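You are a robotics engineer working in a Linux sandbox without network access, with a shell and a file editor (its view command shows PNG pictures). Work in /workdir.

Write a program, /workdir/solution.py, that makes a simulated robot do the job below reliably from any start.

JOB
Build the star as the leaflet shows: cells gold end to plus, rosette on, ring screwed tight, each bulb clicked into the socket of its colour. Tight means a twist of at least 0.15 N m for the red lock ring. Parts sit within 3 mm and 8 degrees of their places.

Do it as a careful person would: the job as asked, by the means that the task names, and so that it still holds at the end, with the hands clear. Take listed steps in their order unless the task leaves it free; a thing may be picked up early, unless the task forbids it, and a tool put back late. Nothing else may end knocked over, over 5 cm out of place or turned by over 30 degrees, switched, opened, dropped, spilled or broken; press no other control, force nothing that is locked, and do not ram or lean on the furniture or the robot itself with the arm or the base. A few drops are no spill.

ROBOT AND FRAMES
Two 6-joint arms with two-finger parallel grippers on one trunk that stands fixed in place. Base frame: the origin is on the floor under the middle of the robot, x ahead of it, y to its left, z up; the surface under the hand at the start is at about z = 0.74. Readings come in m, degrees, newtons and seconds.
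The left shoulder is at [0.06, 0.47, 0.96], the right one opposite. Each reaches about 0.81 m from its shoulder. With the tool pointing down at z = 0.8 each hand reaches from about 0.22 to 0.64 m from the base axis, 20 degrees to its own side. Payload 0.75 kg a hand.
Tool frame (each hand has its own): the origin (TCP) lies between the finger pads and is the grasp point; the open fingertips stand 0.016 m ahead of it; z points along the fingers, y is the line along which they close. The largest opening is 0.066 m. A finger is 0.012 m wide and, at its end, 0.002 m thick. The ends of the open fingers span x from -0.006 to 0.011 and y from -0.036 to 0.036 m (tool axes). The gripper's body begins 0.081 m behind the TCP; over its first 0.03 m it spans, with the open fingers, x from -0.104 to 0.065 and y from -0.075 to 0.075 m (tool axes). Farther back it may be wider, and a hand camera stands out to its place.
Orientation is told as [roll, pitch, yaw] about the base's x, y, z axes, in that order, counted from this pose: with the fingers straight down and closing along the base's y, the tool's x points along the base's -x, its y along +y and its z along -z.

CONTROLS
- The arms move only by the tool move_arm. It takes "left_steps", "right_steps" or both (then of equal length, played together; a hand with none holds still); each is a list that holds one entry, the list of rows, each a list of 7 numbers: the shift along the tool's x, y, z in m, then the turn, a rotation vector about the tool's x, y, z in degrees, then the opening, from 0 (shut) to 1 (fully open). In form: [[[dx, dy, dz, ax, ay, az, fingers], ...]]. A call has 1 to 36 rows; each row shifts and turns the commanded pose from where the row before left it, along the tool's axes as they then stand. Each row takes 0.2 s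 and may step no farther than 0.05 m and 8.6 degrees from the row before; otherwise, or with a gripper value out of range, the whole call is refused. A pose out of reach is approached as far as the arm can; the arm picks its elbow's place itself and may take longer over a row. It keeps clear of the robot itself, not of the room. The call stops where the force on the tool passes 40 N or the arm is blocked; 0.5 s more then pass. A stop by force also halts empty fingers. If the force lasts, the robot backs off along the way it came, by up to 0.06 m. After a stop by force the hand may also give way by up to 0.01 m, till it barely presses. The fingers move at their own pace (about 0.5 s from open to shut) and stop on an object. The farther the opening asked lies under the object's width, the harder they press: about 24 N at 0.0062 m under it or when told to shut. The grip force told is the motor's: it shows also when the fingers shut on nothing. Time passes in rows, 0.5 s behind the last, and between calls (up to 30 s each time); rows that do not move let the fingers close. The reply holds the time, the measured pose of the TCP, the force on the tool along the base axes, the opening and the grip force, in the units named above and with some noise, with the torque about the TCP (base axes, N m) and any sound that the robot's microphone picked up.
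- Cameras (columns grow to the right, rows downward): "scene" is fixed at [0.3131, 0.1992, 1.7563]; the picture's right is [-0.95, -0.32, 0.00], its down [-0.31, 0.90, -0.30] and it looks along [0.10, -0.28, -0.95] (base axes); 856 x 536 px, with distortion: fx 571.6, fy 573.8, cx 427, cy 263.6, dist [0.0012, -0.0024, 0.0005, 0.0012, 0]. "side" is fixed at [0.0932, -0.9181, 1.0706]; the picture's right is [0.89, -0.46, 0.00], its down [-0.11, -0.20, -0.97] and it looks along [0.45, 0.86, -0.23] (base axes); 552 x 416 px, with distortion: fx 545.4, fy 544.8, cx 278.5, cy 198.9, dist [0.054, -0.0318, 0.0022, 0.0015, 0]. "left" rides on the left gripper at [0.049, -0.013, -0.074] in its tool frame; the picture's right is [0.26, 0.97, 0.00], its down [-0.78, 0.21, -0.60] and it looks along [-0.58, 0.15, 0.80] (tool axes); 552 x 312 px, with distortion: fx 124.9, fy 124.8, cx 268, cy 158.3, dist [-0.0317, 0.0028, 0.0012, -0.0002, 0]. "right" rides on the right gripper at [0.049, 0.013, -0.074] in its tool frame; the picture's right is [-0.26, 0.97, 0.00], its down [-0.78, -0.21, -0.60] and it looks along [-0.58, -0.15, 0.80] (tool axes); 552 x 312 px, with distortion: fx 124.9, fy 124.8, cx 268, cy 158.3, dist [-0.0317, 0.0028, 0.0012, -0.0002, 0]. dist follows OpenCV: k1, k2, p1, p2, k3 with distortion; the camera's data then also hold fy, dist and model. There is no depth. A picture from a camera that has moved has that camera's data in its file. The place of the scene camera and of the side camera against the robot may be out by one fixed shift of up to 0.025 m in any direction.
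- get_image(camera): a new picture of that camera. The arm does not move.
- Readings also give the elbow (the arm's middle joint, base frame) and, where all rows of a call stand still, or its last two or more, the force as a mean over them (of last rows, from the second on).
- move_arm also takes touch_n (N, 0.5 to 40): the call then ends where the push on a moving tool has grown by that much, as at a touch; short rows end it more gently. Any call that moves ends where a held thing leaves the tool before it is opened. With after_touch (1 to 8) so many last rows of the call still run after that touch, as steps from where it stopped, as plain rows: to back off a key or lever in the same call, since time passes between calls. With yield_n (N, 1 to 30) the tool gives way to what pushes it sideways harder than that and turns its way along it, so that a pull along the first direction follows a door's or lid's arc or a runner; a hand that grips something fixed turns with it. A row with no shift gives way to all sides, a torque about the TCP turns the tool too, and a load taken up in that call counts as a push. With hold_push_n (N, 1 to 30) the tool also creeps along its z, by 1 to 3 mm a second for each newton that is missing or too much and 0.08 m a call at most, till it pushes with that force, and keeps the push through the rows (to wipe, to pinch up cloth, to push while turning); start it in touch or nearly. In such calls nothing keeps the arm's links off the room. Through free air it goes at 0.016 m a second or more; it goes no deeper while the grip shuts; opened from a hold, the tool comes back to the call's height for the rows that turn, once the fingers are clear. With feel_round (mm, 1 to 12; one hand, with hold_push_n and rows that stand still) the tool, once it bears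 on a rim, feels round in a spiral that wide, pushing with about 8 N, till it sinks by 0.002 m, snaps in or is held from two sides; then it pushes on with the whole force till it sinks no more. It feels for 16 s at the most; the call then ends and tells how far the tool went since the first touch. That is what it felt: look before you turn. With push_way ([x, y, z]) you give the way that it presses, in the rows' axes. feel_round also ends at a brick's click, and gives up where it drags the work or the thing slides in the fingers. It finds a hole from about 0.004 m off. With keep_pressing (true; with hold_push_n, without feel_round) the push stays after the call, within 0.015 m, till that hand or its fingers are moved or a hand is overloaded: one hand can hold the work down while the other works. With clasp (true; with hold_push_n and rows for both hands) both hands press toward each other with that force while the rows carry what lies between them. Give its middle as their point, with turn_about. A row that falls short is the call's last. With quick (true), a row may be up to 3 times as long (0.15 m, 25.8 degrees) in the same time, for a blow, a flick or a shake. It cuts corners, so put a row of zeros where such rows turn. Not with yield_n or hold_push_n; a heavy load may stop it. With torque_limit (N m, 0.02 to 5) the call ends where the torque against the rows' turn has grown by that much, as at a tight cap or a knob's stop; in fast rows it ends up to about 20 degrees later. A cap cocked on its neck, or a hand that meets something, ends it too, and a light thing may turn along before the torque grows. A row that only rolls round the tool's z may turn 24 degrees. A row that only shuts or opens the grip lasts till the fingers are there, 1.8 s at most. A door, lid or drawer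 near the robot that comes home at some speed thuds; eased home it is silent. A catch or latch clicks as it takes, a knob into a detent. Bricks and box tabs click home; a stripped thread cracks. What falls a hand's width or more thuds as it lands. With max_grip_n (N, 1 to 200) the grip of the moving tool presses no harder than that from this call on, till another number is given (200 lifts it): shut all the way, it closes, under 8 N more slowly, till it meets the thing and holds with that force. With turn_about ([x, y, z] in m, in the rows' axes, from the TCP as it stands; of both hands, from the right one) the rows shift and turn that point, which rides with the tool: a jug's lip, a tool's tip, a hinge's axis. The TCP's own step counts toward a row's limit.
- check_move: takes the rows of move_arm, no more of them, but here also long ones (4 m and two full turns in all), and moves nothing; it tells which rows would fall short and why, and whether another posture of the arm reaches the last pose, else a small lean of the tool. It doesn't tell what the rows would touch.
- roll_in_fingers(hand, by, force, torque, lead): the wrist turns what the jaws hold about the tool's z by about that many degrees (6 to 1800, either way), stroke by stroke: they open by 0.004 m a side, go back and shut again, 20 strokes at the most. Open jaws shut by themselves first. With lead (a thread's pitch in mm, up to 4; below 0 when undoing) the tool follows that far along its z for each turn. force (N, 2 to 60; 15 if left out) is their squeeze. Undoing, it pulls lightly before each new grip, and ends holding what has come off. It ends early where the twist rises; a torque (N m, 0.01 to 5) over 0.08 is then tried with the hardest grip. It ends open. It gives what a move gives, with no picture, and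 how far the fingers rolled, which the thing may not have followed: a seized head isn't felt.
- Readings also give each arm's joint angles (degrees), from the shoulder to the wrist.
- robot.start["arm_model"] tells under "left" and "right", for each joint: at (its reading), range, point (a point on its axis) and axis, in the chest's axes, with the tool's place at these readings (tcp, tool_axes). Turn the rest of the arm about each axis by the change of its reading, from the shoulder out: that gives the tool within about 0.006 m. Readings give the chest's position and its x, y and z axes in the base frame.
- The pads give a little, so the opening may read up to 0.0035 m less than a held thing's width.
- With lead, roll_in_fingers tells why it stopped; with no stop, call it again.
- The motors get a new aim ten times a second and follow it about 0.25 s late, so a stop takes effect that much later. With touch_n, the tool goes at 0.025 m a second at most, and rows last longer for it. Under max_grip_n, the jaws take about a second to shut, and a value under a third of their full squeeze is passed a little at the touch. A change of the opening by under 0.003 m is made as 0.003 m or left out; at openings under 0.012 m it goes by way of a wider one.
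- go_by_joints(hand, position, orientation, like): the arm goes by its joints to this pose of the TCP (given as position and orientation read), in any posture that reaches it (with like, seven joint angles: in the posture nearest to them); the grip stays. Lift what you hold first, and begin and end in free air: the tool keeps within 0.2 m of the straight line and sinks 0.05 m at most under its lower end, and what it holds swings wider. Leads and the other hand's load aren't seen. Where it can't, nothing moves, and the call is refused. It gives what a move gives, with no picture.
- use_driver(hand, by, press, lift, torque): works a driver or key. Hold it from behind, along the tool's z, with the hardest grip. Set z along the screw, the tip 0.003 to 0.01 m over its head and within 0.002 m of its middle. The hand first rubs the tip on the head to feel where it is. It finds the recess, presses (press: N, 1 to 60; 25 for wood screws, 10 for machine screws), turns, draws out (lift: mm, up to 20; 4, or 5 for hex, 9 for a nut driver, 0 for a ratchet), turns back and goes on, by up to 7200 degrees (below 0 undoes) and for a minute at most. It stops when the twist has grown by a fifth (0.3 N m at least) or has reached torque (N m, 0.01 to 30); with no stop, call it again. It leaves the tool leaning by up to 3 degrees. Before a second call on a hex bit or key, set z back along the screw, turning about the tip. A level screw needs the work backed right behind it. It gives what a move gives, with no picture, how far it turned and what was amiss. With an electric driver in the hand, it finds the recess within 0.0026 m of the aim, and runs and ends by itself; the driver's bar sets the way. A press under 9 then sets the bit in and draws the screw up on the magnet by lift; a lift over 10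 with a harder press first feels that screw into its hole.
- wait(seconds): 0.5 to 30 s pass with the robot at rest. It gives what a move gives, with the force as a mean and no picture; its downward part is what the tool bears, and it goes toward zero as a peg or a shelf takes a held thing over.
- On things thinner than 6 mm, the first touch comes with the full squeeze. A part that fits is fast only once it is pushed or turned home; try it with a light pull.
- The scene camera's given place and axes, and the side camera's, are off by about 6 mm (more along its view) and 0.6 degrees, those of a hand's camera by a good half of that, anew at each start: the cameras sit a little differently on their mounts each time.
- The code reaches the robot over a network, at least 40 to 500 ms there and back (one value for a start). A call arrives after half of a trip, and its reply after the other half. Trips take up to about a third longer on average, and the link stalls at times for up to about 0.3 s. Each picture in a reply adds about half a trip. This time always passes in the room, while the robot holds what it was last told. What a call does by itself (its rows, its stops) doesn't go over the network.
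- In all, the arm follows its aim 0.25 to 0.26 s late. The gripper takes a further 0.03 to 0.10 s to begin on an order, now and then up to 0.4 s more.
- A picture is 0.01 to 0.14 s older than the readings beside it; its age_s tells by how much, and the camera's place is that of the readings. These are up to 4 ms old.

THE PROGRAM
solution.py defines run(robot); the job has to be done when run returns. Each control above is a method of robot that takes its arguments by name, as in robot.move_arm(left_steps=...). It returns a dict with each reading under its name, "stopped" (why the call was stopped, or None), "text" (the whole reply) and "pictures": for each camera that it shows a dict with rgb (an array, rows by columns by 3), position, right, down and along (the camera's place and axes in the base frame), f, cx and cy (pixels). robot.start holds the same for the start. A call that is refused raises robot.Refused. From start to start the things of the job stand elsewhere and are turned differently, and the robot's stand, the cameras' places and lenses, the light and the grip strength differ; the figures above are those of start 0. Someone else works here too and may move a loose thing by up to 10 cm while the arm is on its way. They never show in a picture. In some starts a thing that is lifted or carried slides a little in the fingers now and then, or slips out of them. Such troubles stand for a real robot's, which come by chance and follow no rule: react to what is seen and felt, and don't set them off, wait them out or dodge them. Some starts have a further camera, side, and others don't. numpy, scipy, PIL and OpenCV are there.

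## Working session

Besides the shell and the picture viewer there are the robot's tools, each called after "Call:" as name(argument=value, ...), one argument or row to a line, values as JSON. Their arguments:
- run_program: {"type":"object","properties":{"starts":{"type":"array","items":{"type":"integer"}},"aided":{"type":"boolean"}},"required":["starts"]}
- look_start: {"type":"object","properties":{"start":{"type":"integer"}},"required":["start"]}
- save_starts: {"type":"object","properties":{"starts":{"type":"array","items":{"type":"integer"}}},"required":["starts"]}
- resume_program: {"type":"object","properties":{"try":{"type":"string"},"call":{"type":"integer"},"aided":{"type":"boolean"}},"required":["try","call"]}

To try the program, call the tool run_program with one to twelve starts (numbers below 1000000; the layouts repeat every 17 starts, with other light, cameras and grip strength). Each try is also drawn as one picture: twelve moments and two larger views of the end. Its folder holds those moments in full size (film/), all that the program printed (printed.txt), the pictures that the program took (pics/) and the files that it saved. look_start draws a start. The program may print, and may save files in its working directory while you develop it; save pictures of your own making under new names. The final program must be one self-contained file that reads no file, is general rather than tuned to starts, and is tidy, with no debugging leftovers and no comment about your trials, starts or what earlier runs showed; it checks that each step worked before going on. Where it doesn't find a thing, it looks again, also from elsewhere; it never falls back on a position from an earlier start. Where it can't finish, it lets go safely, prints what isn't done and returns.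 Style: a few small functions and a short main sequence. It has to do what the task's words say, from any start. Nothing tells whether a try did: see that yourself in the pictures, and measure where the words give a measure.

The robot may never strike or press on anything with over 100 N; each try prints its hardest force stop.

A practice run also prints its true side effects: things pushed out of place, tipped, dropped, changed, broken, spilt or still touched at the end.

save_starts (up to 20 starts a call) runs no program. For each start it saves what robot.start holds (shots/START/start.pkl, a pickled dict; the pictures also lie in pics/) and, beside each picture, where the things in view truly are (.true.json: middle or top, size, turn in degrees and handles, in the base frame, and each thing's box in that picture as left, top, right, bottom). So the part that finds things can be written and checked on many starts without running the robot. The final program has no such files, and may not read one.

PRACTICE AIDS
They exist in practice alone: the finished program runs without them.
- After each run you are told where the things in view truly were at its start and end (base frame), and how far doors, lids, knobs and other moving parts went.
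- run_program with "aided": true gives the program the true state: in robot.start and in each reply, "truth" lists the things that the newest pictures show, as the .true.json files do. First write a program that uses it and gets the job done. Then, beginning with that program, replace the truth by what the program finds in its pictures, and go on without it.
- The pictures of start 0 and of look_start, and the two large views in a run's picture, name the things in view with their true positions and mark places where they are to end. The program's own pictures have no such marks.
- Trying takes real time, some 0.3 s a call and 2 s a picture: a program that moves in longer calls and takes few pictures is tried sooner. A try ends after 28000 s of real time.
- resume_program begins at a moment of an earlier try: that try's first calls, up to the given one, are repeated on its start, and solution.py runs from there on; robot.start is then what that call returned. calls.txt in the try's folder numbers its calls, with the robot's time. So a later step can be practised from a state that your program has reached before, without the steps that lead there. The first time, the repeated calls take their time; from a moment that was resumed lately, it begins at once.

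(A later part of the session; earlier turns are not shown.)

```bash
cd /workdir && cat src/60_planning.py src/70_bench.py
```

```text
# ---------------------------------------------------------------- planning

GRID = 0.002
Grasp = namedtuple("Grasp", "cost arm attitude width")
Plan = namedtuple("Plan", "cost grasp target")


def cell_of(points):
    index = np.round((points[..., :2] - MAP_CORNER) / GRID).astype(int)
    return tuple(np.clip(index[..., k], 0, round(MAP_SIZE[k] / GRID) - 1) for k in (0, 1))


def widen(heights, margin):
    return cv2.dilate(heights, cv2.getStructuringElement(cv2.MORPH_ELLIPSE, (2 * round(margin / GRID) + 1,) * 2))


class Relief:
    """The heights of the table, the robot's stand, the leaflet and some things, to tell where there is room."""

    def __init__(self, things):
        self.things, x = things, map_points(0, GRID)[..., 0]
        self.heights = np.select([x < 0.205, x > 0.79], [0.845, 1.0], TABLE).astype(np.float32)
        for thing in things:
            points = apply(thing.pose, thing.points)
            np.maximum.at(self.heights, cell_of(points), points[:, 2].astype(np.float32))
        self.widened = [widen(self.heights, margin) for margin in (0.002, 0.006, 0.012)]

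    def including(self, thing):
        return Relief([*self.things, thing])

    def room(self, points, level):
        return (points[:, 2] - self.widened[level][cell_of(points)]).min()

    def crowding(self, tool, opening):
        """0 where the hand has ample room, 1 or 2 where it has less and infinity where it does not fit."""
        finger = FINGER_POINTS + [0, opening / 2, 0]
        fingers, body = apply(tool, np.r_[finger, finger * [1, -1, 1]]), apply(tool, HAND_POINTS)
        fingers[:, 2] = np.maximum(fingers[:, 2], TABLE + 0.002)
        if self.room(fingers, 0) < 0.001 or self.room(body, 1) < 0.005:
            return np.inf
        return int(self.room(fingers, 1) < 0.001) + int(self.room(body, 2) < 0.01)


def strain(arm, tool):
    """How near a pose is to the arm's limits; infinity if it, or the way down to it, is beyond them."""
    q = arm.solve(tool)
    if q is None or arm.solve(shift(z=0.04) @ tool, q) is None:
        return np.inf
    spare = np.minimum(q - arm.offsets - JOINT_LOW, JOINT_HIGH - q + arm.offsets)
    return 2 * (np.maximum(0, 1 - spare / [10, 12, 20, 25, 10, 25])**2).sum() + max(0, 1 - (q[4] - 20) / 15)**2


def way_up(tool):
    """The direction nearest to straight up that runs along the finger pads."""
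    way = UP - tool[2, 1] * tool[:3, 1]
    return way / norm(way)


def grip_pose(thing, attitude, width):
    """The tool's pose on a thing, with the open fingertips just off its floor, and how far that raised it.

    The attitude is a heading, counted from a lying thing's axis, a tilt toward it and a lean to the side.
    """
    heading, tilt, lean = attitude
    pose, flat = thing.pose, is_lying(thing.pose)
    centre = pose[:3, 3] + max(thing.floor, 0) * UP
    floor = pose[2, 3] + (max(thing.floor, -thing.width / 2) if flat else thing.floor)
    heading += bearing(pose[:, 2]) * flat
    tool = shift(*centre) @ turn("z", heading) @ turn("x", lean) @ turn("y", 180 - tilt) @ shift(*-PINCH)
    tips = np.array(list(product((-0.002, 0.008), np.array([-1, 1]) * (width + PLAY + 0.005) / 2, [FINGERTIP])))
    rise = max(0, floor + 0.0015 - apply(tool, tips)[:, 2].min()) / way_up(tool)[2]
    return shift(*rise * way_up(tool)) @ tool, rise * flat


def grasps(arms, thing, relief):
    """The ways to grip a thing where it rests, best first."""
    ways = [((heading, tilt, 0), thing.width, 0) for heading in range(0, 360, 20) for tilt in (0, 15, 25, 35, 45, 50)]
    if is_lying(thing.pose):
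        ways = [((end + skew, tilt, lean), thing.width, (skew / 12)**2 + (lean / 15)**2) for end, skew, tilt, lean
                in product((0, 180), (0, -18, 18), (-45, -40, -35, -30, -15, 0, 15, 30, 45), range(-30, 31, 10))]
        if thing.name == "cell":
            ways += [((side, tilt, 0), 0.05, 3) for side in (-90, 90) for tilt in (0, 15, 25, 35, 45, 50)]
    found = []
    for attitude, width, cost in ways:
        tool, rise = grip_pose(thing, attitude, width)
        for arm in arms if rise < 0.0085 else ():
            total = cost + (attitude[1] / 50)**2 + (max(rise - 0.002, 0) / 0.004)**2 + strain(arm, tool)
            if total < np.inf:
                found.append(Grasp(total + relief.crowding(tool, width + PLAY), arm, attitude, width))
    return sorted((grasp for grasp in found if grasp.cost < np.inf), key=lambda grasp: grasp.cost)


def placing(arm, held, width, target, relief):
    """The cost of the best way to put a held part at a target, and the target spun about its axis for it."""
    best = np.inf, target
    for spin in range(0, 360, 6):
        tool = target @ turn("z", spin) @ inv(held)
        cost = (angle_between(tool[:3, 2], -UP) / 50)**2 + (tool[2, 1] / 0.25)**2
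        cost += strain(arm, tool) if cost < min(best[0], 6) else np.inf
        if cost < best[0]:
            cost += relief.crowding(tool, width + 0.006)
            best = min(best, (cost, target @ turn("z", spin)), key=lambda entry: entry[0])
    return best


def plan_move(options, thing, target, relief):
    """The best of some grasps for taking a thing to a target, at an infinite cost if none of them will do."""
    best, known = Plan(np.inf, None, None), {}
    for grasp in options:
        if grasp.cost >= best.cost:
            break
        held = inv(grip_pose(thing, grasp.attitude, grasp.width)[0]) @ thing.pose
        key = grasp.arm, grasp.width, *np.round(held[:3, 2], 2)
        if key not in known:
            known[key] = placing(grasp.arm, held, grasp.width, target, relief)[0]
        if grasp.cost + known[key] < best.cost:
            best = Plan(grasp.cost + known[key], grasp, target)
    return best


def free_rests(part, arm, occupied):
    """Poses in which a part could lie for an arm, those with most room, in good reach and close by first."""
    points = map_points(TABLE, 0.04).reshape(-1, 3)
    clear = GRID * cv2.distanceTransform((~occupied).astype(np.uint8), cv2.DIST_L2, 3)[cell_of(points)]
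    rests = []
    for point, room in zip(points, clear - np.abs(part.profile).max()):
        inward = (SHOULDER[arm.side] - point)[:2]
        if room > 0.012 and 0.25 < norm(inward) < 0.6 and abs(point[1]) < 0.54:
            cost = abs(norm(inward) - 0.45) - 3 * min(room, 0.04) + 0.3 * norm(point - part.pose[:3, 3])
            rests += [(cost + abs(yaw) / 1500, shift(*point[:2]) @ turn("z", bearing(inward) + yaw) @ part.rests[0])
                      for yaw in ((0, 30, -30, 60, -60, 90, -90) if is_lying(part.rests[0]) else (0,))]
    return [pose for _, pose in sorted(rests, key=lambda entry: entry[0])]


def plan_fitting(arms, part, star, relief):
    return plan_move(grasps(arms, part, relief.including(part)), part, star.pose @ part.seat, relief)


def plan_detour(arms, part, star, relief, keep_free=False):
    """The best way to lay a part down elsewhere, counting what it costs to fit it from there."""
    options, best = grasps(arms, part, relief.including(part)), Plan(np.inf, None, None)
    able = [SHOULDER[side] for side in {grasp.arm.side for grasp in options}]
    later = Relief([star if thing.name == star.name else thing for thing in relief.things])
    for arm in sorted(arms, key=lambda arm: norm(SHOULDER[arm.side] - part.pose[:3, 3])):
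        rests = [rest for rest in free_rests(part, arm, (relief.heights > TABLE + 0.002) | keep_free)
                 if any(norm((shoulder - rest[:3, 3])[:2]) < 0.62 for shoulder in able)]
        for count, rest in enumerate(rests[:50]):
            if best.cost < 4 + count / 5:
                break
            plan = plan_move(options, part, rest, relief)
            if plan.cost / 2 < best.cost:
                onward = plan_fitting([arm], part.at(rest), star, later).cost
                best = min(best, plan._replace(cost=plan.cost / 2 + min(onward, 30)), key=lambda entry: entry.cost)
    return best


# With its post here and a socket toward the right shoulder, all of the star is in good reach.
BEST_PLACE = np.array([0.405, 0.01, TABLE])


def glide(start, end, late=1, turn_late=1, count=12):
    """Level poses from one to another; the shift along y and the turn come late by these powers."""
    way, swing = end[:3, 3] - start[:3, 3], wrap(bearing(end[:, 0]) - bearing(start[:, 0]))
    return [shift(*start[:3, 3] + way * [part, part**late, 0]) @ turn("z", bearing(start[:, 0]) + swing * part**turn_late)
            for part in np.linspace(0, 1, count)]


def swept(path, margin):
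    """The cells of the table that the star passes over or near."""
    area = np.zeros(np.round(MAP_SIZE / GRID).astype(int), np.uint8)
    for pose in path:
        outline = [np.c_[cell_of(apply(pose, STAR_CORNERS))[::-1]].astype(np.int32)]
        cv2.polylines(cv2.fillPoly(area, outline, 1), outline, True, 1, round(2 * margin / GRID))
    return area > 0


def in_the_way(things, area):
    return [thing for thing in things if thing.pose is not None and area[cell_of(apply(thing.pose, thing.points[::7]))].any()]


def plan_slide(star, blocks, parts):
    """The way along which to slide the star into good reach, past the blocks and through few parts."""
    best, yaw = (np.inf, None), bearing(star.pose[:, 0])
    for x, y, skew in product((0, -0.015, 0.015, -0.03, 0.03), (0, -0.015, 0.015, -0.03, 0.03), (0, -8, 8, -16, 16)):
        point = BEST_PLACE + [x, y, 0]
        swing = (bearing(SHOULDER["right"] - point) + skew - SOCKET_ANGLE["orange"] - yaw) % 72
        for swing, late, turn_late in product((swing, swing - 72), (1, 3), (1, 3, 0.5)):
            cost = (x * x + y * y) / 0.015**2 + (skew / 8)**2 + (swing / 45)**2 + 0.1 * (late != 1) + 0.1 * (turn_late != 1)
            if cost < best[0]:
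                way = star.pose, shift(*point) @ turn("z", yaw + swing), late, turn_late
                path = glide(*way)[1:]
                cost += 8 * len(in_the_way(blocks, swept(path, 0.008))) + len(in_the_way(parts, swept(path, 0.016)))
                best = min(best, (cost, way), key=lambda entry: entry[0])
    return glide(*best[1], count=40)


# ------------------------------------------------------------------- bench

# Poses from which a hand camera is calibrated: distance short of the star, heading, tilt, roll and height.
LOOKOUTS = [(0, 0, 25, 0, 0.93), (0, 30, 10, -60, 0.9), (0.17, 20, 50, 0, 0.88), (0.2, -15, 30, 20, 0.95),
            (0, -35, 35, 0, 0.88), (0, -30, 10, 60, 0.9)]
AFAR = {"level": 0.02, "height": 0.02, "dip": 0.6}


class Bench:
    """The robot and what it knows of the things on the table."""

    def __init__(self, robot):
        self.robot, self.arms = robot, [Arm(robot, side) for side in SHOULDER]
        self.star = Thing("star frame", star_shape, STAR_POINTS, 0.25, 0.026, 0.042)
        self.blocks = [Block("bulb holder", 0.19, 0.11, 0.018), Block("cell rest", 0.07, 0.084, 0.0065)]
        self.cells, self.rosette, self.ring = [make_cell(0.04), make_cell(-0.04)], make_rosette(), make_ring()
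        self.bulbs = [make_bulb(colour) for colour in ("white", *SOCKETS)]
        self.parts = [*self.cells, self.rosette, self.ring, *self.bulbs]
        self.scene_pose = camera_pose(robot.start["pictures"]["scene"])
        self.sightings, self.stars, self.home, self.tight = [], [], None, False

    def set_star(self, pose):
        self.star.pose = pose
        for part in self.parts:
            part.pose = pose @ part.seat if part.seated else part.pose

    def relief(self, without=None):
        return Relief([thing for thing in [self.star, *self.blocks, *self.parts]
                       if thing.pose is not None and thing is not without])

    def taken(self, part):
        """Points and radii where something else might be mistaken for a part."""
        return ([(apply(self.star.pose, centre), 0.018) for centre in SOCKETS.values()]
                + [(self.star.pose[:3, 3], 0.062)]
                + [(other.pose[:3, 3], 0.012) for other in self.parts if other is not part and other.pose is not None])

    def scene(self):
        picture = self.robot.get_image(camera="scene")["pictures"]["scene"]
        return View(picture, self.scene_pose, white_of(picture, self.scene_pose, None))

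    def overview(self):
        """Move both arms aside, and find the star in a picture of the scene camera."""
        for arm in self.arms:
            arm.park()
        for _ in range(3):
            view = self.scene()
            pose = find(view, self.star, **AFAR)
            if pose is not None:
                self.set_star(pose)
                return view
        raise Trouble("the star frame is not to be seen")

    def calibrate(self):
        """Look at the star from several sides with both hands; then bring the scene camera into line."""
        for _ in range(3):
            self.overview()
            before, sightings = self.star.pose, []
            for arm in self.arms:
                outward = bearing(before[:3, 3] - SHOULDER[arm.side])
                for short, heading, tilt, roll, height in LOOKOUTS:
                    poses = (pointing(before[:3, 3] * [1, 1, 0] - polar(short + more, outward, -height),
                                      outward + heading, tilt) @ turn("z", roll) for more in np.arange(0, 0.3, 0.02))
                    pose = next((pose for pose in poses if arm.solve(pose) is not None), None)
                    if pose is not None:
                        arm.travel(pose)
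                        sightings.append(sight_star(arm, len(self.stars), before))
                arm.park()
            self.overview()
            sightings = [sighting for sighting in sightings if sighting]
            if gap(before, self.star.pose) < 0.003 and len(sightings) >= 8:
                self.sightings += sightings
                self.stars = calibrate(self.arms, self.sightings, self.stars + [before])
                self.scene_pose = self.stars[-1] @ inv(self.star.pose) @ self.scene_pose
                return self.set_star(self.stars[-1])
        raise Trouble("the hand cameras could not be calibrated")

    def locate(self, view, part):
        """Search a view for a part, which may also lie on a block or on the star."""
        part.pose = spot(view, part, self.taken(part), self.blocks[0])
        for under, top in [(self.star, STAR_CORNERS)] + [(under, under.corners) for under in self.blocks]:
            if under.pose is not None and part.pose is not None and covers(apply(under.pose, top), part.pose[:3, 3]):
                raised = shift(z=top[0, 2] * (is_lying(part.pose) or part.bore > 0)) @ part.pose
                part.pose = fit(view, part.shape, raised, slack(raised)).pose

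    def survey(self):
        """Bring the poses of all loose things up to date; those not seen become None."""
        view = self.overview()
        for thing in self.blocks:
            thing.pose = find(view, thing)
        loose = [part for part in self.parts if not part.seated]
        for part in loose:
            part.pose = measure(view, part, part.pose)
        for part in loose:
            if part.pose is None:
                self.locate(view, part)

    def search(self, part):
        """Look for a part from above with the hand cameras."""
        for arm in self.arms:
            for reach, heading in ((0.45, -55), (0.45, -25), (0.4, 5), (0.3, -80)):
                heading *= np.sign(SHOULDER[arm.side][1])
                arm.travel(pointing(SHOULDER[arm.side] + polar(reach, heading, 0.04), heading, 0))
                self.locate(arm.look(), part)
                if part.pose is not None:
                    return
            arm.park()
        raise Trouble(f"the {part.name} is not to be seen")
```

```bash
cd /workdir && cat src/80_handling.py src/90_job.py; cat exrun.py mkres.py nv.py mv.py hv.py sends.py
```

```text
# ---------------------------------------------------------------- handling

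def squared(held):
    """A pose in the tool's frame after the pads have centred the thing and brought its axis into line."""
    axis = held[:3, 2] * ([0, 1, 0] if abs(held[1, 2]) > 0.7 else [1, 0, 1])
    pose = from_step([0, 0, 0, *np.degrees(np.cross(held[:3, 2], axis / norm(axis)))]) @ held
    pose[:3, 3] = held[:3, 3] * [1, 0, 1]
    return pose


def in_hand(arm, view):
    """The pose of the held part in the tool's frame, measured anew; as it was if it cannot be made out."""
    if not arm.grips():
        raise Trouble(f"the {arm.load.name} slipped from the fingers")
    swing = 10 if arm.load.socket else 4
    pose = measure_closely(view, arm.load, arm.pose @ arm.held, (0.003, 0.003, 0.003, swing, swing, 0.01))
    return arm.held if pose is None else inv(arm.pose) @ pose


def approach(bench, arm, tool, width):
    """Bring the open hand to stand over a pose, with the other arm out of the way; gives its view."""
    for other in bench.arms:
        if other is not arm:
            other.park()
    arm.width = width
    arm.fingers(width + PLAY)
    arm.travel(shift(*0.04 * way_up(tool)) @ tool)
    return arm.look()


def grip(bench, thing, grasp):
    """Measure a thing from close by and shut the fingers on it, a little higher if they catch on something wider."""
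    arm, planned = grasp.arm, thing.pose
    note('grip', thing.name, arm.side, grasp.attitude, grasp.width, round(grasp.cost, 1))  # dev
    view = approach(bench, arm, grip_pose(thing, grasp.attitude, grasp.width)[0], grasp.width)
    if thing is bench.star:
        pose = measure(view, thing, planned, height=0.002, dip=1)
    else:
        pose = measure_closely(view, thing, planned, slack(planned, height=0.002, dip=7 if thing.socket else 1))
        pose = pose if shows(view, thing, pose) else None
    if pose is None or gap(planned, pose) > 0.012:
        raise Trouble(f"the {thing.name} is not where it was")
    thing.pose = pose
    tool = grip_pose(thing, grasp.attitude, grasp.width)[0]
    for rise in (0, 0.002):
        arm.descend(shift(z=rise) @ tool, (0.022, 0.009, 0), way_up(tool))
        note('  down', mm(to_step(inv(planned) @ thing.pose)), err(arm, tool, PINCH))  # dev
        arm.held = squared(inv(arm.pose) @ thing.pose)
        opening = arm.fingers(0)
        if arm.grips():
            return
        arm.fingers(grasp.width + PLAY)
        note('  shut to', opening)  # dev
        if opening < grasp.width:
            break
    raise Trouble(f"the fingers found no hold on the {thing.name}")


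def pick(bench, part, grasp):
    arm = grasp.arm
    grip(bench, part, grasp)
    arm.load, arm.snapped = part, False
    arm.line(shift(*0.035 * way_up(arm.pose)) @ arm.pose)
    arm.held = in_hand(arm, arm.look())


def release(arm):
    """Ease off, open the fingers a little and draw the hand up and away."""
    arm.load = None
    arm.hop(arm.pose)
    arm.fingers(arm.width + 0.007)
    arm.line(shift(*0.035 * way_up(arm.pose)) @ arm.pose)


def carry(bench, arm, target, height):
    """Bring the held part to stand over a target; gives the target, spun to suit the hand."""
    cost, target = placing(arm, arm.held, arm.width, target, bench.relief(arm.load))
    note('  carry', round(cost, 1), mm(to_step(target))[:3])  # dev
    if cost == np.inf:
        raise Trouble(f"the hand has no room to put the {arm.load.name}")
    hover = shift(z=height) @ target @ inv(arm.held)
    (arm.travel if gap(arm.pose, hover) > 0.03 else arm.line)(hover)
    return target


def lay_down(bench, arm, rest):
    rest = carry(bench, arm, rest, 0.03)
    arm.held = in_hand(arm, arm.look())
    arm.descend(rest @ inv(arm.held), (0.01, 0))
    arm.load.pose = rest
    release(arm)


def line_up(bench, arm):
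    """Hover over the held part's seat until the part and the star are as expected; gives the seat's pose."""
    part, star = arm.load, bench.star
    for _ in range(3):
        planned, held = star.pose, arm.held
        seat = inv(planned) @ carry(bench, arm, planned @ part.seat, part.entry + 0.025)
        view = arm.look()
        arm.held = in_hand(arm, view)
        pose = measure(view, part.socket or star, planned, level=0.006, height=0.003, dip=0.5)
        note('  hover', pose is not None and mm(to_step(inv(planned @ seat) @ pose @ seat)))  # dev
        pose = measure(bench.scene(), star, planned) if pose is None else pose
        if pose is None:
            break
        bench.set_star(pose)
        if gap(planned @ seat, pose @ seat) < 0.012 and angle_between(held[:3, 2], arm.held[:3, 2]) < 6:
            return pose @ seat
    raise Trouble("the star frame is not where it was")


def push_home(bench, arm):
    """Lower the held part into its seat, feeling for it if need be, and push until it is home."""
    part = arm.load
    for harder in (0, 5, 10):
        seat = line_up(bench, arm)

        def height():
            return (arm.pose @ arm.held - seat)[2, 3]

        def miss(): return np.round((apply(arm.pose @ arm.held, [0, 0, part.profile[0, 0] * (part.name != 'cell')]) - apply(seat, [0, 0, part.profile[0, 0] * (part.name != 'cell')])) * 1e3, 1), round(angle_between((arm.pose @ arm.held)[:3, 2], seat[:3, 2]), 1)  # dev
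        arm.descend(seat @ inv(arm.held), (part.entry + 0.012, part.entry + 0.003))
        note('  over', *miss())  # dev
        arm.hop(seat @ inv(arm.held))
        note('  in', *miss())  # dev
        if height() > part.entry / 2 + 0.001 and (harder or part.socket or part is bench.rosette):
            arm.feel_round()
            note('  felt', *miss())  # dev
        arm.bear(part.push + harder * (part.bore == 0))
        note('  pressed', *miss(), arm.snapped, arm.reading('force'))  # dev
        if arm.snapped or part.bore and height() < 0.012:
            return release(arm)
        arm.hop(arm.pose)
        arm.line(shift(z=0.02) @ arm.pose)
    raise Trouble(f"the {part.name} did not go into its seat")


def let_go(bench):
    """After a mishap, put back what is still held and take the hands away."""
    for arm in bench.arms:
        with suppress(Trouble):
            if arm.load and arm.grips():
                lay_down(bench, arm, arm.load.pose)
        with suppress(Trouble):
            if arm.pose[2, 3] < TRAVEL_HEIGHT or arm.opening == 0:
                release(arm)
        with suppress(Trouble):
            arm.park()


# --------------------------------------------------------------------- job

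EASY = 7.0
TIGHT = 0.35


def move_aside(bench, part, plan):
    if plan.grasp is None:
        raise Trouble(f"the {part.name} is out of reach")
    pick(bench, part, plan.grasp)
    lay_down(bench, plan.grasp.arm, plan.target)


def slide_star(bench):
    """Clear the way and slide the star, by its post, to where the hands reach all of it."""
    star = bench.star
    bench.survey()
    loose = [part for part in bench.parts if not part.seated]
    path = plan_slide(star, bench.blocks, loose)
    note('slide', mm(to_step(path[0]))[[0, 1, 5]], mm(to_step(path[-1]))[[0, 1, 5]], [p.name for p in in_the_way(loose + bench.blocks, swept(path, 0.01))])  # dev
    for _ in loose:
        blocking = in_the_way(loose, swept(path, 0.016))
        if not blocking:
            break
        part = max(blocking, key=lambda part: len(grasps(bench.arms, part, bench.relief())))
        move_aside(bench, part, plan_detour(bench.arms, part, star.at(path[-1]), bench.relief(part), swept(path, 0.02)))
        bench.survey()
    star.width = bench.ring.width if bench.ring.seated else star.width
    star.floor = bench.ring.seat[2, 3] + 0.003 if bench.rosette.seated else star.floor
    steps = [pose @ inv(path[0]) for pose in path]
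    costs = {grasp: grasp.cost + max(strain(grasp.arm, step @ grip_pose(star, grasp.attitude, star.width)[0])
                                     for step in steps[3::6]) for grasp in grasps(bench.arms, star, bench.relief())}
    if gap(path[0], star.pose) > 0.012 or min(costs.values(), default=np.inf) == np.inf:
        raise Trouble("the star frame cannot be slid as planned")
    grasp = min(costs, key=costs.get)
    grip(bench, star, grasp)
    grasp.arm.follow(grasp.arm.path_through([step @ grasp.arm.pose for step in steps]))
    release(grasp.arm)
    star.pose = bench.home = path[-1]
    bench.calibrate()
    note('slid', mm(to_step(inv(path[-1]) @ star.pose)));residuals(bench)  # dev


def install(bench, part):
    """Fit a part, by way of a better place on the table if no single grip will do."""
    for detours in range(3):
        bench.survey()
        if gap(bench.star.pose, bench.home) > 0.04:
            slide_star(bench)
            bench.survey()
        if part.pose is None:
            bench.search(part)
        relief = bench.relief(part)
        plan = plan_fitting(bench.arms, part, bench.star, relief)
        note('plan', part.name, round(plan.cost, 1))  # dev
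        if plan.cost > EASY * (1 + detours):
            detour = plan_detour(bench.arms, part, bench.star, relief)
            note('detour', round(detour.cost, 1))  # dev
            if detour.cost < plan.cost or plan.grasp is None:
                move_aside(bench, part, detour)
                continue
        pick(bench, part, plan.grasp)
        push_home(bench, plan.grasp.arm)
        return check_seat(bench, part, plan.grasp.arm.look())
    raise Trouble(f"no grip was found for fitting the {part.name}")


def check_seat(bench, part, view):
    """See that a part, once let go, sits on its seat; the ring may still ride high on its thread."""
    seat = bench.star.pose @ part.seat
    high = shift(z=0.009 * (part is bench.ring)) @ seat
    pose = measure_closely(view, part, high, slack(high, 0.004, 0.003, 4))
    note('  seat', pose is not None and mm(to_step(inv(high) @ pose)), shows(view, part, pose))  # dev
    part.seated, part.pose = True, seat


def grip_ring(bench, arm, heading):
    """Measure the ring on the post and grip it with the fingertips clear of the rosette; gives its height."""
    star, ring = bench.star, bench.ring
    view = approach(bench, arm, pointing(star.pose[:3, 3] + (POST_TOP + FINGERTIP) * UP, heading, 0), ring.width)
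    pose = measure(view, star, star.pose, level=0.006, height=0.003, dip=0.5)
    if pose is not None:
        bench.set_star(pose)
        pose = measure_closely(view, ring, shift(z=0.004) @ ring.pose, slack(ring.pose, level=0.001, height=0.006))
    if not shows(view, ring, pose):
        raise Trouble("the ring is not to be seen on the post")
    height = (pose - ring.pose)[2, 3]
    arm.descend(pointing(ring.pose[:3, 3] + (max(height, 0) + 0.006 + FINGERTIP) * UP, heading, 0), (0.022, 0.009, 0))
    arm.fingers(0)
    note('  ring', round(height * 1e3, 1), mm(to_step(inv(ring.pose) @ arm.pose))[:3], arm.reading('finger_force'))  # dev
    if not arm.grips():
        raise Trouble("the fingers found no hold on the ring")
    return height


def twist_tight(arm):
    """Bear on the ring, so that the star stays, and twist in small steps; tells whether it got tight."""
    arm.bear(15)
    twists = []
    while len(twists) < 8 and not (len(twists) > 1 and min(twists[-2:]) > TIGHT):
        arm.roll([1.5, 1, 0, 0])
        twists.append(arm.twist())
    note('  twists', np.round(twists, 2), mm(to_step(arm.pose))[:3], arm.reading('force'), heard(arm))  # dev
    return min(twists[-2:]) > TIGHT


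def tighten(bench):
    """Screw the ring down in strokes of the wrist until it is tight."""
    bench.overview()
    post = bench.star.pose[:3, 3]
    arm = min(bench.arms, key=lambda arm: norm(post - SHOULDER[arm.side]))
    for _ in range(9):
        height = grip_ring(bench, arm, bearing(post - SHOULDER[arm.side]) + 135)
        arm.bear(3)
        free = arm.roll([10] * 27, torque_limit=0.1)
        note('  stroke', mm(to_step(inv(bench.ring.pose) @ arm.pose))[:3], arm.q[5].round(), round(arm.twist(), 2), heard(arm))  # dev
        bench.tight = not free and twist_tight(arm) and height < 0.005
        release(arm)
        if bench.tight:
            return
        arm.roll([(-135 - arm.read_q[5]) / 14] * 14)
    raise Trouble("the ring does not get tight")


def get_ready(bench):
    for arm in bench.arms:
        arm.park()
        if not arm.find_mount():
            raise Trouble(f"the {arm.side} camera does not show the fingers")
    bench.calibrate()


def attempt(bench, step, *parts):
    """Do a step, and after a mishap try it again; tells whether it worked."""
    for _ in range(6):
        try:
            step(bench, *parts)
            return True
        except Trouble as trouble:
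            print(f"Trouble: {trouble}.")
            note('TROUBLE', trouble)  # dev
            let_go(bench)
    return False


def run(robot):
    bench = Bench(robot)
    white, *coloured = bench.bulbs
    done = (attempt(bench, get_ready) and attempt(bench, slide_star)
            and all(attempt(bench, install, part) for part in [*bench.cells, bench.rosette, bench.ring])
            and attempt(bench, tighten) and attempt(bench, install, white))
    if done:
        coloured.sort(key=lambda bulb: -norm((bench.star.pose @ bulb.seat)[:3, 3] - SHOULDER["right"]))
        done = all([attempt(bench, install, bulb) for bulb in coloured])
    let_go(bench)
    print("The star is built." if done else f"Not done: {[part.name for part in bench.parts if not part.seated]}")
_run=run;_attempt=attempt;_Bench=Bench;K=[0];SKIP=[0];TRUTH=[None]
def attempt(b,step,*parts):
    K[0]+=1
    if K[0]<SKIP[0]: return True
    TAG[0]=step.__name__+' '+' '.join(p.name for p in parts)
    keep(b,f'k{K[0]}',k=K[0],home=b.home);note('=====',K[0],TAG[0],'t',b.arms[0].reply['time'],b.arms[1].reply['time'])
    return _attempt(b,step,*parts)
def run(robot):
    global Bench
    ROBOT[0]=robot;LOUD[0]=False
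    gi=robot.get_image
    def get_image(**k):
        r=gi(**k);TR.append((robot._n,k['camera'],r.get('truth'),r.get('time')));return r
    robot.get_image=get_image
    if STATE:
        b,S=restore(robot);b.home=S['home'];SKIP[0]=S['k'];Bench=lambda r:b
    try: _run(robot)
    finally:
        for v in LOG: v['pic']=dict(v['pic'],rgb=cv2.imencode('.png',v['pic']['rgb'])[1])
        dump(truth=TR,base=BASE[0])
TR=[]
"""mkres.py state.pkl|- exp.py : build solution.py for an experiment, with an embedded state if resumed"""
import sys,base64,glob,pickle
src=''.join(open(f).read() for f in sorted(glob.glob('src/[0-9]*.py')))
st='' if sys.argv[1]=='-' else base64.b64encode(open(sys.argv[1],'rb').read()).decode()
if st: print('resume at call',pickle.load(open(sys.argv[1],'rb'))['n'])
open('solution.py','w').write(src+open('exlog.py').read()+open('exhelp.py').read()+f'\nimport base64\nSTATE=base64.b64decode("{st}")\n'+open(sys.argv[2]).read())
compile(open('solution.py').read(),'solution.py','exec')
"""nv.py RUN a b [regex]: compact notes"""
import sys,re
a,b=(int(x) for x in sys.argv[2:4]) if len(sys.argv)>3 else (0,10**6)
for l in open(f'/workdir/runs/{sys.argv[1]}/notes.txt'):
    m=re.match(r'\[(\d+)\]',l)
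    if not m or not a<=int(m[1])<=b or 'kept' in l: continue
    if len(sys.argv)>4 and not re.search(sys.argv[4],l): continue
    l=re.sub(r' +',' ',l).replace('[ ','[').replace(' ]',']')
    l=re.sub(r"'the \w+ tool went since the first touch: ",'',l);l=re.sub(r"stopped in row \d+ \(\w+ hand\): ",'',l).replace('it sank and bears again, or is held from two sides','sank').replace('; the commanded pose is now the measured one','')
    print(l.rstrip()[:170])
"""mv.py RUN...: movements of things between pictures that the program did not handle then"""
import sys,re,pickle,numpy as np
for run in sys.argv[1:]:
    L=pickle.load(open(f'runs/{run}/log.pkl','rb'));base=L.get('base',0)
    grips=[(int(m[1]),m[2]) for l in open(f'runs/{run}/notes.txt') for m in [re.match(r'\[(\d+)\] grip (.*?) (left|right)',l)] if m]
    last={};out=[]
    for n,cam,T,_ in L['truth']:
        n+=base-1;cur=([g for c,g in grips if c<=n] or ['-'])[-1]
        cells=[t for t in T or [] if t['name']=='penlight cell']
        for t in T or []:
            k=t['name'];c=np.array(t['centre'])
            if k=='penlight cell':
                if len(cells)<2: continue
                ks=[x for x in('cellA','cellB') if x in last]
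                if len(ks)<2: k='cellA' if t is cells[0] else 'cellB'
                else:
                    a,b=(np.array(x['centre']) for x in cells);A,B=last['cellA'][1],last['cellB'][1]
                    if t is cells[0]: straight=min(np.linalg.norm(a-A),np.linalg.norm(b-B))<=min(np.linalg.norm(a-B),np.linalg.norm(b-A))
                    k=('cellA','cellB')[int((t is cells[1])==straight)]
            star=[x for x in T if x['name']=='star frame']
            on=star and k!='star frame' and np.linalg.norm(c[:2]-star[0]['centre'][:2])<.14 and c[2]>.762
            if k in last:
                d=np.linalg.norm(c-last[k][1])*1e3;prev=([g for c_,g in grips if c_<=last[k][0]] or ['-'])[-1]
                mine=any(g in t['name'] for g in(cur,prev)) and not(cam=='scene' and last[k][2]=='scene')
                if d>(6 if k=='star frame' else 2.5) and not mine and not on: out.append(f"{last[k][0]}-{n} {k} {d:.0f}mm (at {cur})")
            last[k]=n,c,cam
    print(run,'; '.join(out))
"""hv.py name RUN:call ... : hand views, middle part enlarged"""
import sys
from dev import *
ims=[];C={}
for a in sys.argv[2:]:
    r,c=a.split(':');L=C.setdefault(r,None) or log(r);C[r]=L
    v=min((v for v in L['views'] if v.get('call') is not None and v['h']!='scene'),key=lambda v:abs(v['call']-int(c)))
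    im=cv2.resize(v['pic']['rgb'][10:190,200:340],None,fx=2.8,fy=2.8,interpolation=cv2.INTER_CUBIC);cv2.putText(im,f"{r[-7:]} {v['call']} {v['by']} {v['tag'][8:]}",(5,18),0,.5,(0,255,0),1);ims.append(im)
save(grid(ims,4),sys.argv[1])
import sys
from dev import *
L=log(sys.argv[1]);a,b=(int(x) for x in sys.argv[2:4]) if len(sys.argv)>2 else (0,10**6)
for s in L['sends']:
    if not a<=s['n']<=b: continue
    off=s['offsets']
    P=forward(s['h'],s['q1']+off);C=forward(s['h'],s['aims'][-1]+off)
    print(s['n'],s['h'][0],'/'.join(s['by'][-2:]),len(s['aims']),(apply(P,PINCH)*1e3).round(1),'cmd-',((apply(C,PINCH)-apply(P,PINCH))*1e3).round(1),'dq',(s['aims'][-1]-s['q1']).round(1),s['force'],(s['stopped'] or '')[:40],round(s['t1']-s['t0'],1))
```

```bash
cd /workdir && python3 mkres.py - exrun.py && cat exlog.py exhelp.py
```

```text
import pickle,time
LOG=[]
np.set_printoptions(linewidth=200,suppress=True,precision=2)
_look=Arm.look
def look(self):
    v=_look(self)
    LOG.append(dict(h=self.side,pic=v.picture,pose=v.pose,tool=self.pose,read_q=self.read_q,n=self.robot._n,opening=self.reading('opening'),tag=TAG[0],cast=self.cast,by=__import__('sys')._getframe(1).f_code.co_name))
    return v
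Arm.look=look
TAG=['']
NOTES=[]
ROBOT=[None]
def note(*a):
    s=f'[{getattr(ROBOT[0],"_n",0)-1+BASE[0]}] '+' '.join(str(x) for x in a);NOTES.append(s)
    if LOUD[0]: print(s)
LOUD=[True];BASE=[0]
def dump(**kw):
    pickle.dump(dict(views=LOG,sends=SENDS,**kw),open('log.pkl','wb'));open('notes.txt','w').write('\n'.join(NOTES)+'\n')
def true(r,name): return [t for t in r['truth'] if t['name']==name]
def mm(step): return np.round(np.asarray(step)*[1e3,1e3,1e3,1,1,1],1)
SENDS=[]
_send=Arm.send
def send(self,aims,**o):
    r=dict(h=self.side,q0=self.read_q,aim0=self.aim,aims=np.array(aims),o=o,by=[f.name for f in __import__('traceback').extract_stack()[-4:-1]],n=self.robot._n-1+BASE[0],t0=self.reply['time'],opening=self.opening)
    d=_send(self,aims,**o);r.update(q1=self.read_q,t1=self.reply['time'],force=self.reading('force'),torque=self.reading('ft_torque'),stopped=self.reply.get('stopped'),offsets=self.offsets);SENDS.append(r);return d
Arm.send=send
_hop=Arm.hop
def hop(self,goal):
    r=dict(h=self.side,q0=self.read_q,aim0=self.aim,o={},by=[f.name for f in __import__('traceback').extract_stack()[-4:-1]],n=self.robot._n-1+BASE[0],t0=self.reply['time'],opening=self.opening)
    try: _hop(self,goal)
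    finally: r.update(aims=np.array([self.aim]),q1=self.read_q,t1=self.reply['time'],force=self.reading('force'),torque=self.reading('ft_torque'),stopped=self.reply.get('stopped'),offsets=self.offsets);SENDS.append(r)
Arm.hop=hop
_scene=Bench.scene
def scene(self):
    v=_scene(self);LOG.append(dict(h='scene',pic=v.picture,pose=v.pose,n=self.robot._n,tag=TAG[0],by=__import__('sys')._getframe(1).f_code.co_name));return v
Bench.scene=scene

def snap(robot,tag,cams=('side',)):
    for c in cams:
        try: LOG.append(dict(h=c,pic=robot.get_image(camera=c)['pictures'][c],tag=tag))
        except robot.Refused: pass
def err(a,T,pt=(0,0,0)): return np.round((apply(a.pose,pt)-apply(T,pt))*1e3,1)
def heard(a): return [l.replace('; the commanded pose is now the measured one','') for l in a.reply['text'].split('\n') if not l.startswith(('left','right','chest','time'))]
def keep(b,name='state',**kw):
    n=b.robot._n-1+BASE[0];note('kept',name)
    pickle.dump(dict(n=n,arms=[{k:x for k,x in a.__dict__.items() if k not in('robot','reply')} for a in b.arms],
      things=[{k:x for k,x in t.__dict__.items() if k in('pose','seated','width','floor')} for t in [b.star,*b.blocks,*b.parts]],scene_pose=b.scene_pose,stars=b.stars,
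      sightings=[(b.arms.index(s.arm),*s[1:]) for s in b.sightings],**kw),open(f'{name}.pkl','wb'))
def restore(robot):
    S=pickle.loads(STATE);ROBOT[0]=robot;BASE[0]=S['n']
    class R:
        start=dict(robot.start,pictures={k:dict(position=[0,0,0],right=[1,0,0],down=[0,1,0],along=[0,0,1]) for k in('left','right','scene')})
    b=Bench(R);b.robot=robot
    for a,d in zip(b.arms,S['arms']): a.__dict__.update(d);a.robot=robot;a.reply=robot.start
    for t,d in zip([b.star,*b.blocks,*b.parts],S['things']): t.__dict__.update(d)
    b.scene_pose,b.stars=S['scene_pose'],S['stars'];b.sightings=[Sighting(b.arms[s[0]],*s[1:]) for s in S['sightings']]
    return b,S
def residuals(b):
    r=np.array([mm(to_step(inv(s.arm.camera(forward(s.arm.side,s.read_q+s.arm.offsets))@s.seen)@b.stars[s.session])) for s in b.sightings])
    note('cal',len(r),'rms',np.sqrt((r**2).mean(0)),'max',np.abs(r).max(0),'z',round(b.stars[0][2,3]*1e3,1),[a.offsets.round(1) for a in b.arms])
```

Call:
run_program(
  starts=[4,5,6,7,8,9],
  aided=true,
)

```text
start 4: the program ran to its end; ended at 934 s after 390 calls; force stops 0; side effects: none; picture: runs/036_start4/film.png
truly, at the start (base frame, m): star frame middle [0.503, 0.002, 0.771], turned -1.0 degrees; gold rosette middle [0.698, 0.325, 0.746], turned 88.0 degrees; green bulb middle [0.637, -0.492, 0.751], turned -171.0 degrees; white bulb middle [0.538, -0.497, 0.751], turned -21.0 degrees; red bulb middle [0.399, -0.316, 0.751], turned -60.0 degrees; orange bulb middle [0.35, -0.215, 0.751], turned -81.0 degrees; blue bulb middle [0.61, -0.21, 0.751], turned -118.0 degrees; yellow bulb middle [0.302, -0.217, 0.751], turned 154.0 degrees; penlight cell middle [0.299, 0.107, 0.747], turned -111.0 degrees; penlight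 cell middle [0.508, 0.388, 0.747], turned 143.0 degrees; red lock ring middle [0.474, 0.465, 0.746], turned -127.0 degrees; bulb holder middle [0.51, -0.3, 0.749], turned -90.0 degrees; cell rest middle [0.472, 0.281, 0.744], turned -68.0 degrees
truly, at the end (base frame, m): star frame middle [0.397, 0.007, 0.771], turned 0.0 degrees; gold rosette middle [0.397, -0.006, 0.783], turned 117.0 degrees; green bulb middle [0.33, -0.097, 0.787], turned -46.0 degrees; white bulb middle [0.397, -0.007, 0.822], turned -59.0 degrees; red bulb middle [0.397, 0.105, 0.787], turned -118.0 degrees; orange bulb middle [0.503, 0.028, 0.787], turned -81.0 degrees; blue bulb middle [0.462, -0.098, 0.787], turned -73.0 degrees; yellow bulb middle [0.29, 0.028, 0.787], turned -94.0 degrees; penlight cell middle [0.396, -0.047, 0.765], turned 1.0 degrees; red lock ring middle [0.397, -0.007, 0.796], turned -82.0 degrees
The star is built.

start 5: the program ran to its end; ended at 758 s after 378 calls; force stops 0; side effects: none; picture: runs/036_start5/film.png
truly, at the start (base frame, m): star frame middle [0.604, 0.11, 0.771], turned 97.0 degrees; gold rosette middle [0.619, 0.355, 0.746], turned -89.0 degrees; green bulb middle [0.338, -0.009, 0.751], turned -95.0 degrees; white bulb middle [0.629, -0.328, 0.751], turned -18.0 degrees; red bulb middle [0.553, -0.363, 0.751], turned 34.0 degrees; orange bulb middle [0.343, -0.291, 0.751], turned -135.0 degrees; blue bulb middle [0.364, -0.083, 0.751], turned 18.0 degrees; yellow bulb middle [0.664, -0.134, 0.751], turned 176.0 degrees; penlight cell middle [0.361, 0.156, 0.747], turned -175.0 degrees; penlight cell middle [0.44, 0.499, 0.747], turned 53.0 degrees; red lock ring middle [0.638, 0.502, 0.746], turned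 150.0 degrees; cell rest middle [0.47, 0.34, 0.744], turned -90.0 degrees; bulb holder middle [0.51, -0.2, 0.749], turned -90.0 degrees
truly, at the end (base frame, m): star frame middle [0.388, 0.028, 0.771], turned 86.0 degrees; gold rosette middle [0.402, 0.027, 0.783], turned -124.0 degrees; green bulb middle [0.487, -0.394, 0.751], turned 100.0 degrees; white bulb middle [0.402, 0.027, 0.822], turned -48.0 degrees; red bulb middle [0.553, -0.363, 0.751], turned 34.0 degrees; orange bulb middle [0.343, -0.291, 0.751], turned -135.0 degrees; blue bulb middle [0.369, -0.195, 0.751], turned 149.0 degrees; yellow bulb middle [0.664, -0.134, 0.751], turned 176.0 degrees; penlight cell middle [0.442, 0.024, 0.765], turned 85.0 degrees; penlight cell middle [0.362, 0.03, 0.765], turned 86.0 degrees; red lock ring middle [0.402, 0.027, 0.796], turned 159.0 degrees; cell rest middle [0.47, 0.34, 0.744], turned -90.0 degrees
Trouble: the right hand was stopped in row 8 (right hand): the held thing left the tool; the commanded pose is now the measured one.
Trouble: the white bulb is not where it was.
Trouble: the white bulb is not where it was.
Trouble: the white bulb is not where it was.
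Trouble: the white bulb is not where it was.
Trouble: the white bulb is not where it was.
Not done: ['white bulb', 'orange bulb', 'red bulb', 'yellow bulb', 'green bulb', 'blue bulb']

start 6: the program ran to its end; ended at 1358 s after 592 calls; force stops 0; side effects: none; picture: runs/036_start6/film.png
truly, at the start (base frame, m): star frame middle [0.6, -0.057, 0.771], turned -99.0 degrees; gold rosette middle [0.662, 0.255, 0.746], turned -142.0 degrees; green bulb middle [0.667, -0.339, 0.751], turned 88.0 degrees; white bulb middle [0.283, -0.229, 0.751], turned 75.0 degrees; red bulb middle [0.354, -0.49, 0.751], turned 127.0 degrees; orange bulb middle [0.69, -0.257, 0.751], turned 129.0 degrees; blue bulb middle [0.387, -0.172, 0.751], turned 108.0 degrees; yellow bulb middle [0.647, -0.442, 0.751], turned -65.0 degrees; penlight cell middle [0.348, -0.028, 0.747], turned 24.0 degrees; penlight cell middle [0.491, 0.287, 0.747], turned 86.0 degrees; red lock ring middle [0.436, 0.303, 0.746], turned 72.0 degrees; bulb holder middle [0.51, -0.35, 0.749], turned -90.0 degrees; cell rest middle [0.47, 0.19, 0.744], turned -90.0 degrees
truly, at the end (base frame, m): star frame middle [0.409, 0.027, 0.771], turned -131.0 degrees; gold rosette middle [0.399, 0.036, 0.783], turned 92.0 degrees; green bulb middle [0.373, 0.145, 0.787], turned -117.0 degrees; white bulb middle [0.399, 0.036, 0.822], turned -104.0 degrees; red bulb middle [0.484, -0.037, 0.787], turned 131.0 degrees; orange bulb middle [0.356, -0.068, 0.787], turned -4.0 degrees; blue bulb middle [0.287, 0.045, 0.787], turned -42.0 degrees; yellow bulb middle [0.494, 0.094, 0.787], turned 111.0 degrees; penlight cell middle [0.429, 0.01, 0.765], turned -130.0 degrees; penlight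 cell middle [0.368, 0.062, 0.765], turned -131.0 degrees; red lock ring middle [0.399, 0.036, 0.796], turned 70.0 degrees; bulb holder middle [0.51, -0.35, 0.749], turned -90.0 degrees
Trouble: the rosette did not go into its seat.
Trouble: the hand has no room to put the yellow bulb.
Trouble: the red bulb slipped from the fingers.
The star is built.

start 7: the program ran to its end; ended at 1512 s after 713 calls; force stops 3, the hardest at 40 N; side effects: none; picture: runs/036_start7/film.png
truly, at the start (base frame, m): star frame middle [0.647, -0.097, 0.771], turned -10.0 degrees; gold rosette middle [0.708, 0.24, 0.746], turned 3.0 degrees; green bulb middle [0.441, -0.065, 0.751], turned -149.0 degrees; white bulb middle [0.731, -0.391, 0.751], turned -171.0 degrees; red bulb middle [0.331, -0.366, 0.751], turned -66.0 degrees; orange bulb middle [0.331, -0.286, 0.751], turned 122.0 degrees; blue bulb middle [0.324, -0.207, 0.751], turned -106.0 degrees; yellow bulb middle [0.574, -0.564, 0.751], turned 126.0 degrees; penlight cell middle [0.382, -0.137, 0.747], turned -32.0 degrees; penlight cell middle [0.594, 0.159, 0.747], turned 60.0 degrees; red lock ring middle [0.57, 0.291, 0.746], turned 46.0 degrees; bulb holder middle [0.51, -0.4, 0.749], turned -90.0 degrees; cell rest middle [0.47, 0.14, 0.744], turned -90.0 degrees
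truly, at the end (base frame, m): star frame middle [0.411, -0.009, 0.771], turned -56.0 degrees; gold rosette middle [0.4, -0.017, 0.783], turned -119.0 degrees; green bulb middle [0.288, -0.013, 0.787], turned -17.0 degrees; white bulb middle [0.4, -0.017, 0.822], turned 174.0 degrees; red bulb middle [0.493, 0.046, 0.787], turned -66.0 degrees; orange bulb middle [0.488, -0.086, 0.787], turned 138.0 degrees; blue bulb middle [0.361, -0.122, 0.787], turned -63.0 degrees; yellow bulb middle [0.369, 0.091, 0.787], turned -139.0 degrees; penlight cell middle [0.367, -0.039, 0.765], turned -57.0 degrees; penlight cell middle [0.433, 0.005, 0.765], turned -57.0 degrees; red lock ring middle [0.4, -0.017, 0.796], turned -80.0 degrees; bulb holder middle [0.51, -0.4, 0.749], turned -90.0 degrees
Trouble: the right hand was stopped in row 15 (right hand): the force on the tool passed its limit at 40 N (the readings are from after the stop); the commanded pose is now the measured one.
Trouble: the right hand was stopped in row 4 (right hand): the force on the tool passed its limit at 40 N (the readings are from after the stop); the commanded pose is now the measured one.
Trouble: the right hand was stopped in row 8 (right hand): the force on the tool passed its limit at 40 N (the readings are from after the stop); the commanded pose is now the measured one.
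Trouble: the orange bulb did not go into its seat.
Trouble: the orange bulb did not go into its seat.
Trouble: the blue bulb did not go into its seat.
The star is built.

start 8: the program ran to its end; ended at 972 s after 525 calls; force stops 0; side effects: none; picture: runs/036_start8/film.png
truly, at the start (base frame, m): star frame middle [0.636, 0.11, 0.771], turned 11.0 degrees; gold rosette middle [0.698, 0.439, 0.746], turned 155.0 degrees; green bulb middle [0.334, -0.327, 0.751], turned -110.0 degrees; white bulb middle [0.654, -0.162, 0.751], turned -114.0 degrees; red bulb middle [0.387, -0.22, 0.751], turned 50.0 degrees; orange bulb middle [0.406, -0.082, 0.751], turned -66.0 degrees; blue bulb middle [0.396, -0.151, 0.751], turned -160.0 degrees; yellow bulb middle [0.633, -0.364, 0.751], turned -84.0 degrees; penlight cell middle [0.411, 0.011, 0.747], turned -110.0 degrees; penlight cell middle [0.329, 0.129, 0.747], turned -94.0 degrees; red lock ring middle [0.285, 0.403, 0.746], turned 28.0 degrees; bulb holder middle [0.51, -0.2, 0.749], turned -90.0 degrees; cell rest middle [0.47, 0.34, 0.744], turned -90.0 degrees
truly, at the end (base frame, m): star frame middle [0.402, 0.038, 0.771], turned 13.0 degrees; gold rosette middle [0.405, 0.024, 0.783], turned -162.0 degrees; green bulb middle [0.363, -0.079, 0.787], turned -42.0 degrees; white bulb middle [0.406, 0.025, 0.822], turned -50.0 degrees; red bulb middle [0.38, 0.133, 0.787], turned -124.0 degrees; orange bulb middle [0.501, 0.083, 0.787], turned 78.0 degrees; blue bulb middle [0.491, -0.048, 0.787], turned 112.0 degrees; yellow bulb middle [0.294, 0.033, 0.787], turned 103.0 degrees; penlight cell middle [0.415, -0.014, 0.765], turned 14.0 degrees; penlight cell middle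 [0.396, 0.064, 0.765], turned 13.0 degrees; red lock ring middle [0.406, 0.025, 0.796], turned -150.0 degrees; cell rest middle [0.47, 0.34, 0.744], turned -90.0 degrees
Trouble: the blue bulb did not go into its seat.
The star is built.

start 9: the program ran to its end; ended at 934 s after 482 calls; force stops 0; side effects: none; picture: runs/036_start9/film.png
truly, at the start (base frame, m): star frame middle [0.617, 0.117, 0.771], turned 90.0 degrees; gold rosette middle [0.664, 0.376, 0.746], turned 51.0 degrees; green bulb middle [0.608, -0.358, 0.751], turned 117.0 degrees; white bulb middle [0.355, 0.0, 0.751], turned 19.0 degrees; red bulb middle [0.353, -0.247, 0.751], turned -16.0 degrees; orange bulb middle [0.631, -0.101, 0.751], turned 19.0 degrees; blue bulb middle [0.429, -0.085, 0.751], turned -171.0 degrees; yellow bulb middle [0.293, -0.079, 0.751], turned 163.0 degrees; penlight cell middle [0.363, 0.19, 0.747], turned -39.0 degrees; penlight cell middle [0.415, 0.268, 0.747], turned -76.0 degrees; red lock ring middle [0.625, 0.54, 0.746], turned -59.0 degrees; cell rest middle [0.47, 0.34, 0.744], turned -90.0 degrees; bulb holder middle [0.51, -0.2, 0.749], turned -90.0 degrees
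truly, at the end (base frame, m): star frame middle [0.358, 0.044, 0.771], turned 85.0 degrees; gold rosette middle [0.372, 0.043, 0.783], turned 88.0 degrees; green bulb middle [0.457, -0.031, 0.787], turned -77.0 degrees; white bulb middle [0.372, 0.043, 0.822], turned 94.0 degrees; red bulb middle [0.261, 0.053, 0.787], turned -36.0 degrees; orange bulb middle [0.347, 0.152, 0.787], turned -103.0 degrees; blue bulb middle [0.468, 0.1, 0.787], turned -48.0 degrees; yellow bulb middle [0.29, -0.077, 0.751], turned 151.0 degrees; penlight cell middle [0.412, 0.039, 0.765], turned 84.0 degrees; penlight cell middle [0.332, 0.046, 0.765], turned 85.0 degrees; red lock ring middle [0.372, 0.043, 0.796], turned -7.0 degrees; cell rest middle [0.47, 0.34, 0.744], turned -90.0 degrees
Trouble: the rosette did not go into its seat.
Trouble: the yellow bulb is out of reach.
Trouble: the yellow bulb is out of reach.
Trouble: the yellow bulb is out of reach.
Trouble: the yellow bulb is out of reach.
Trouble: the yellow bulb is out of reach.
Trouble: the yellow bulb is out of reach.
Not done: ['yellow bulb']
```

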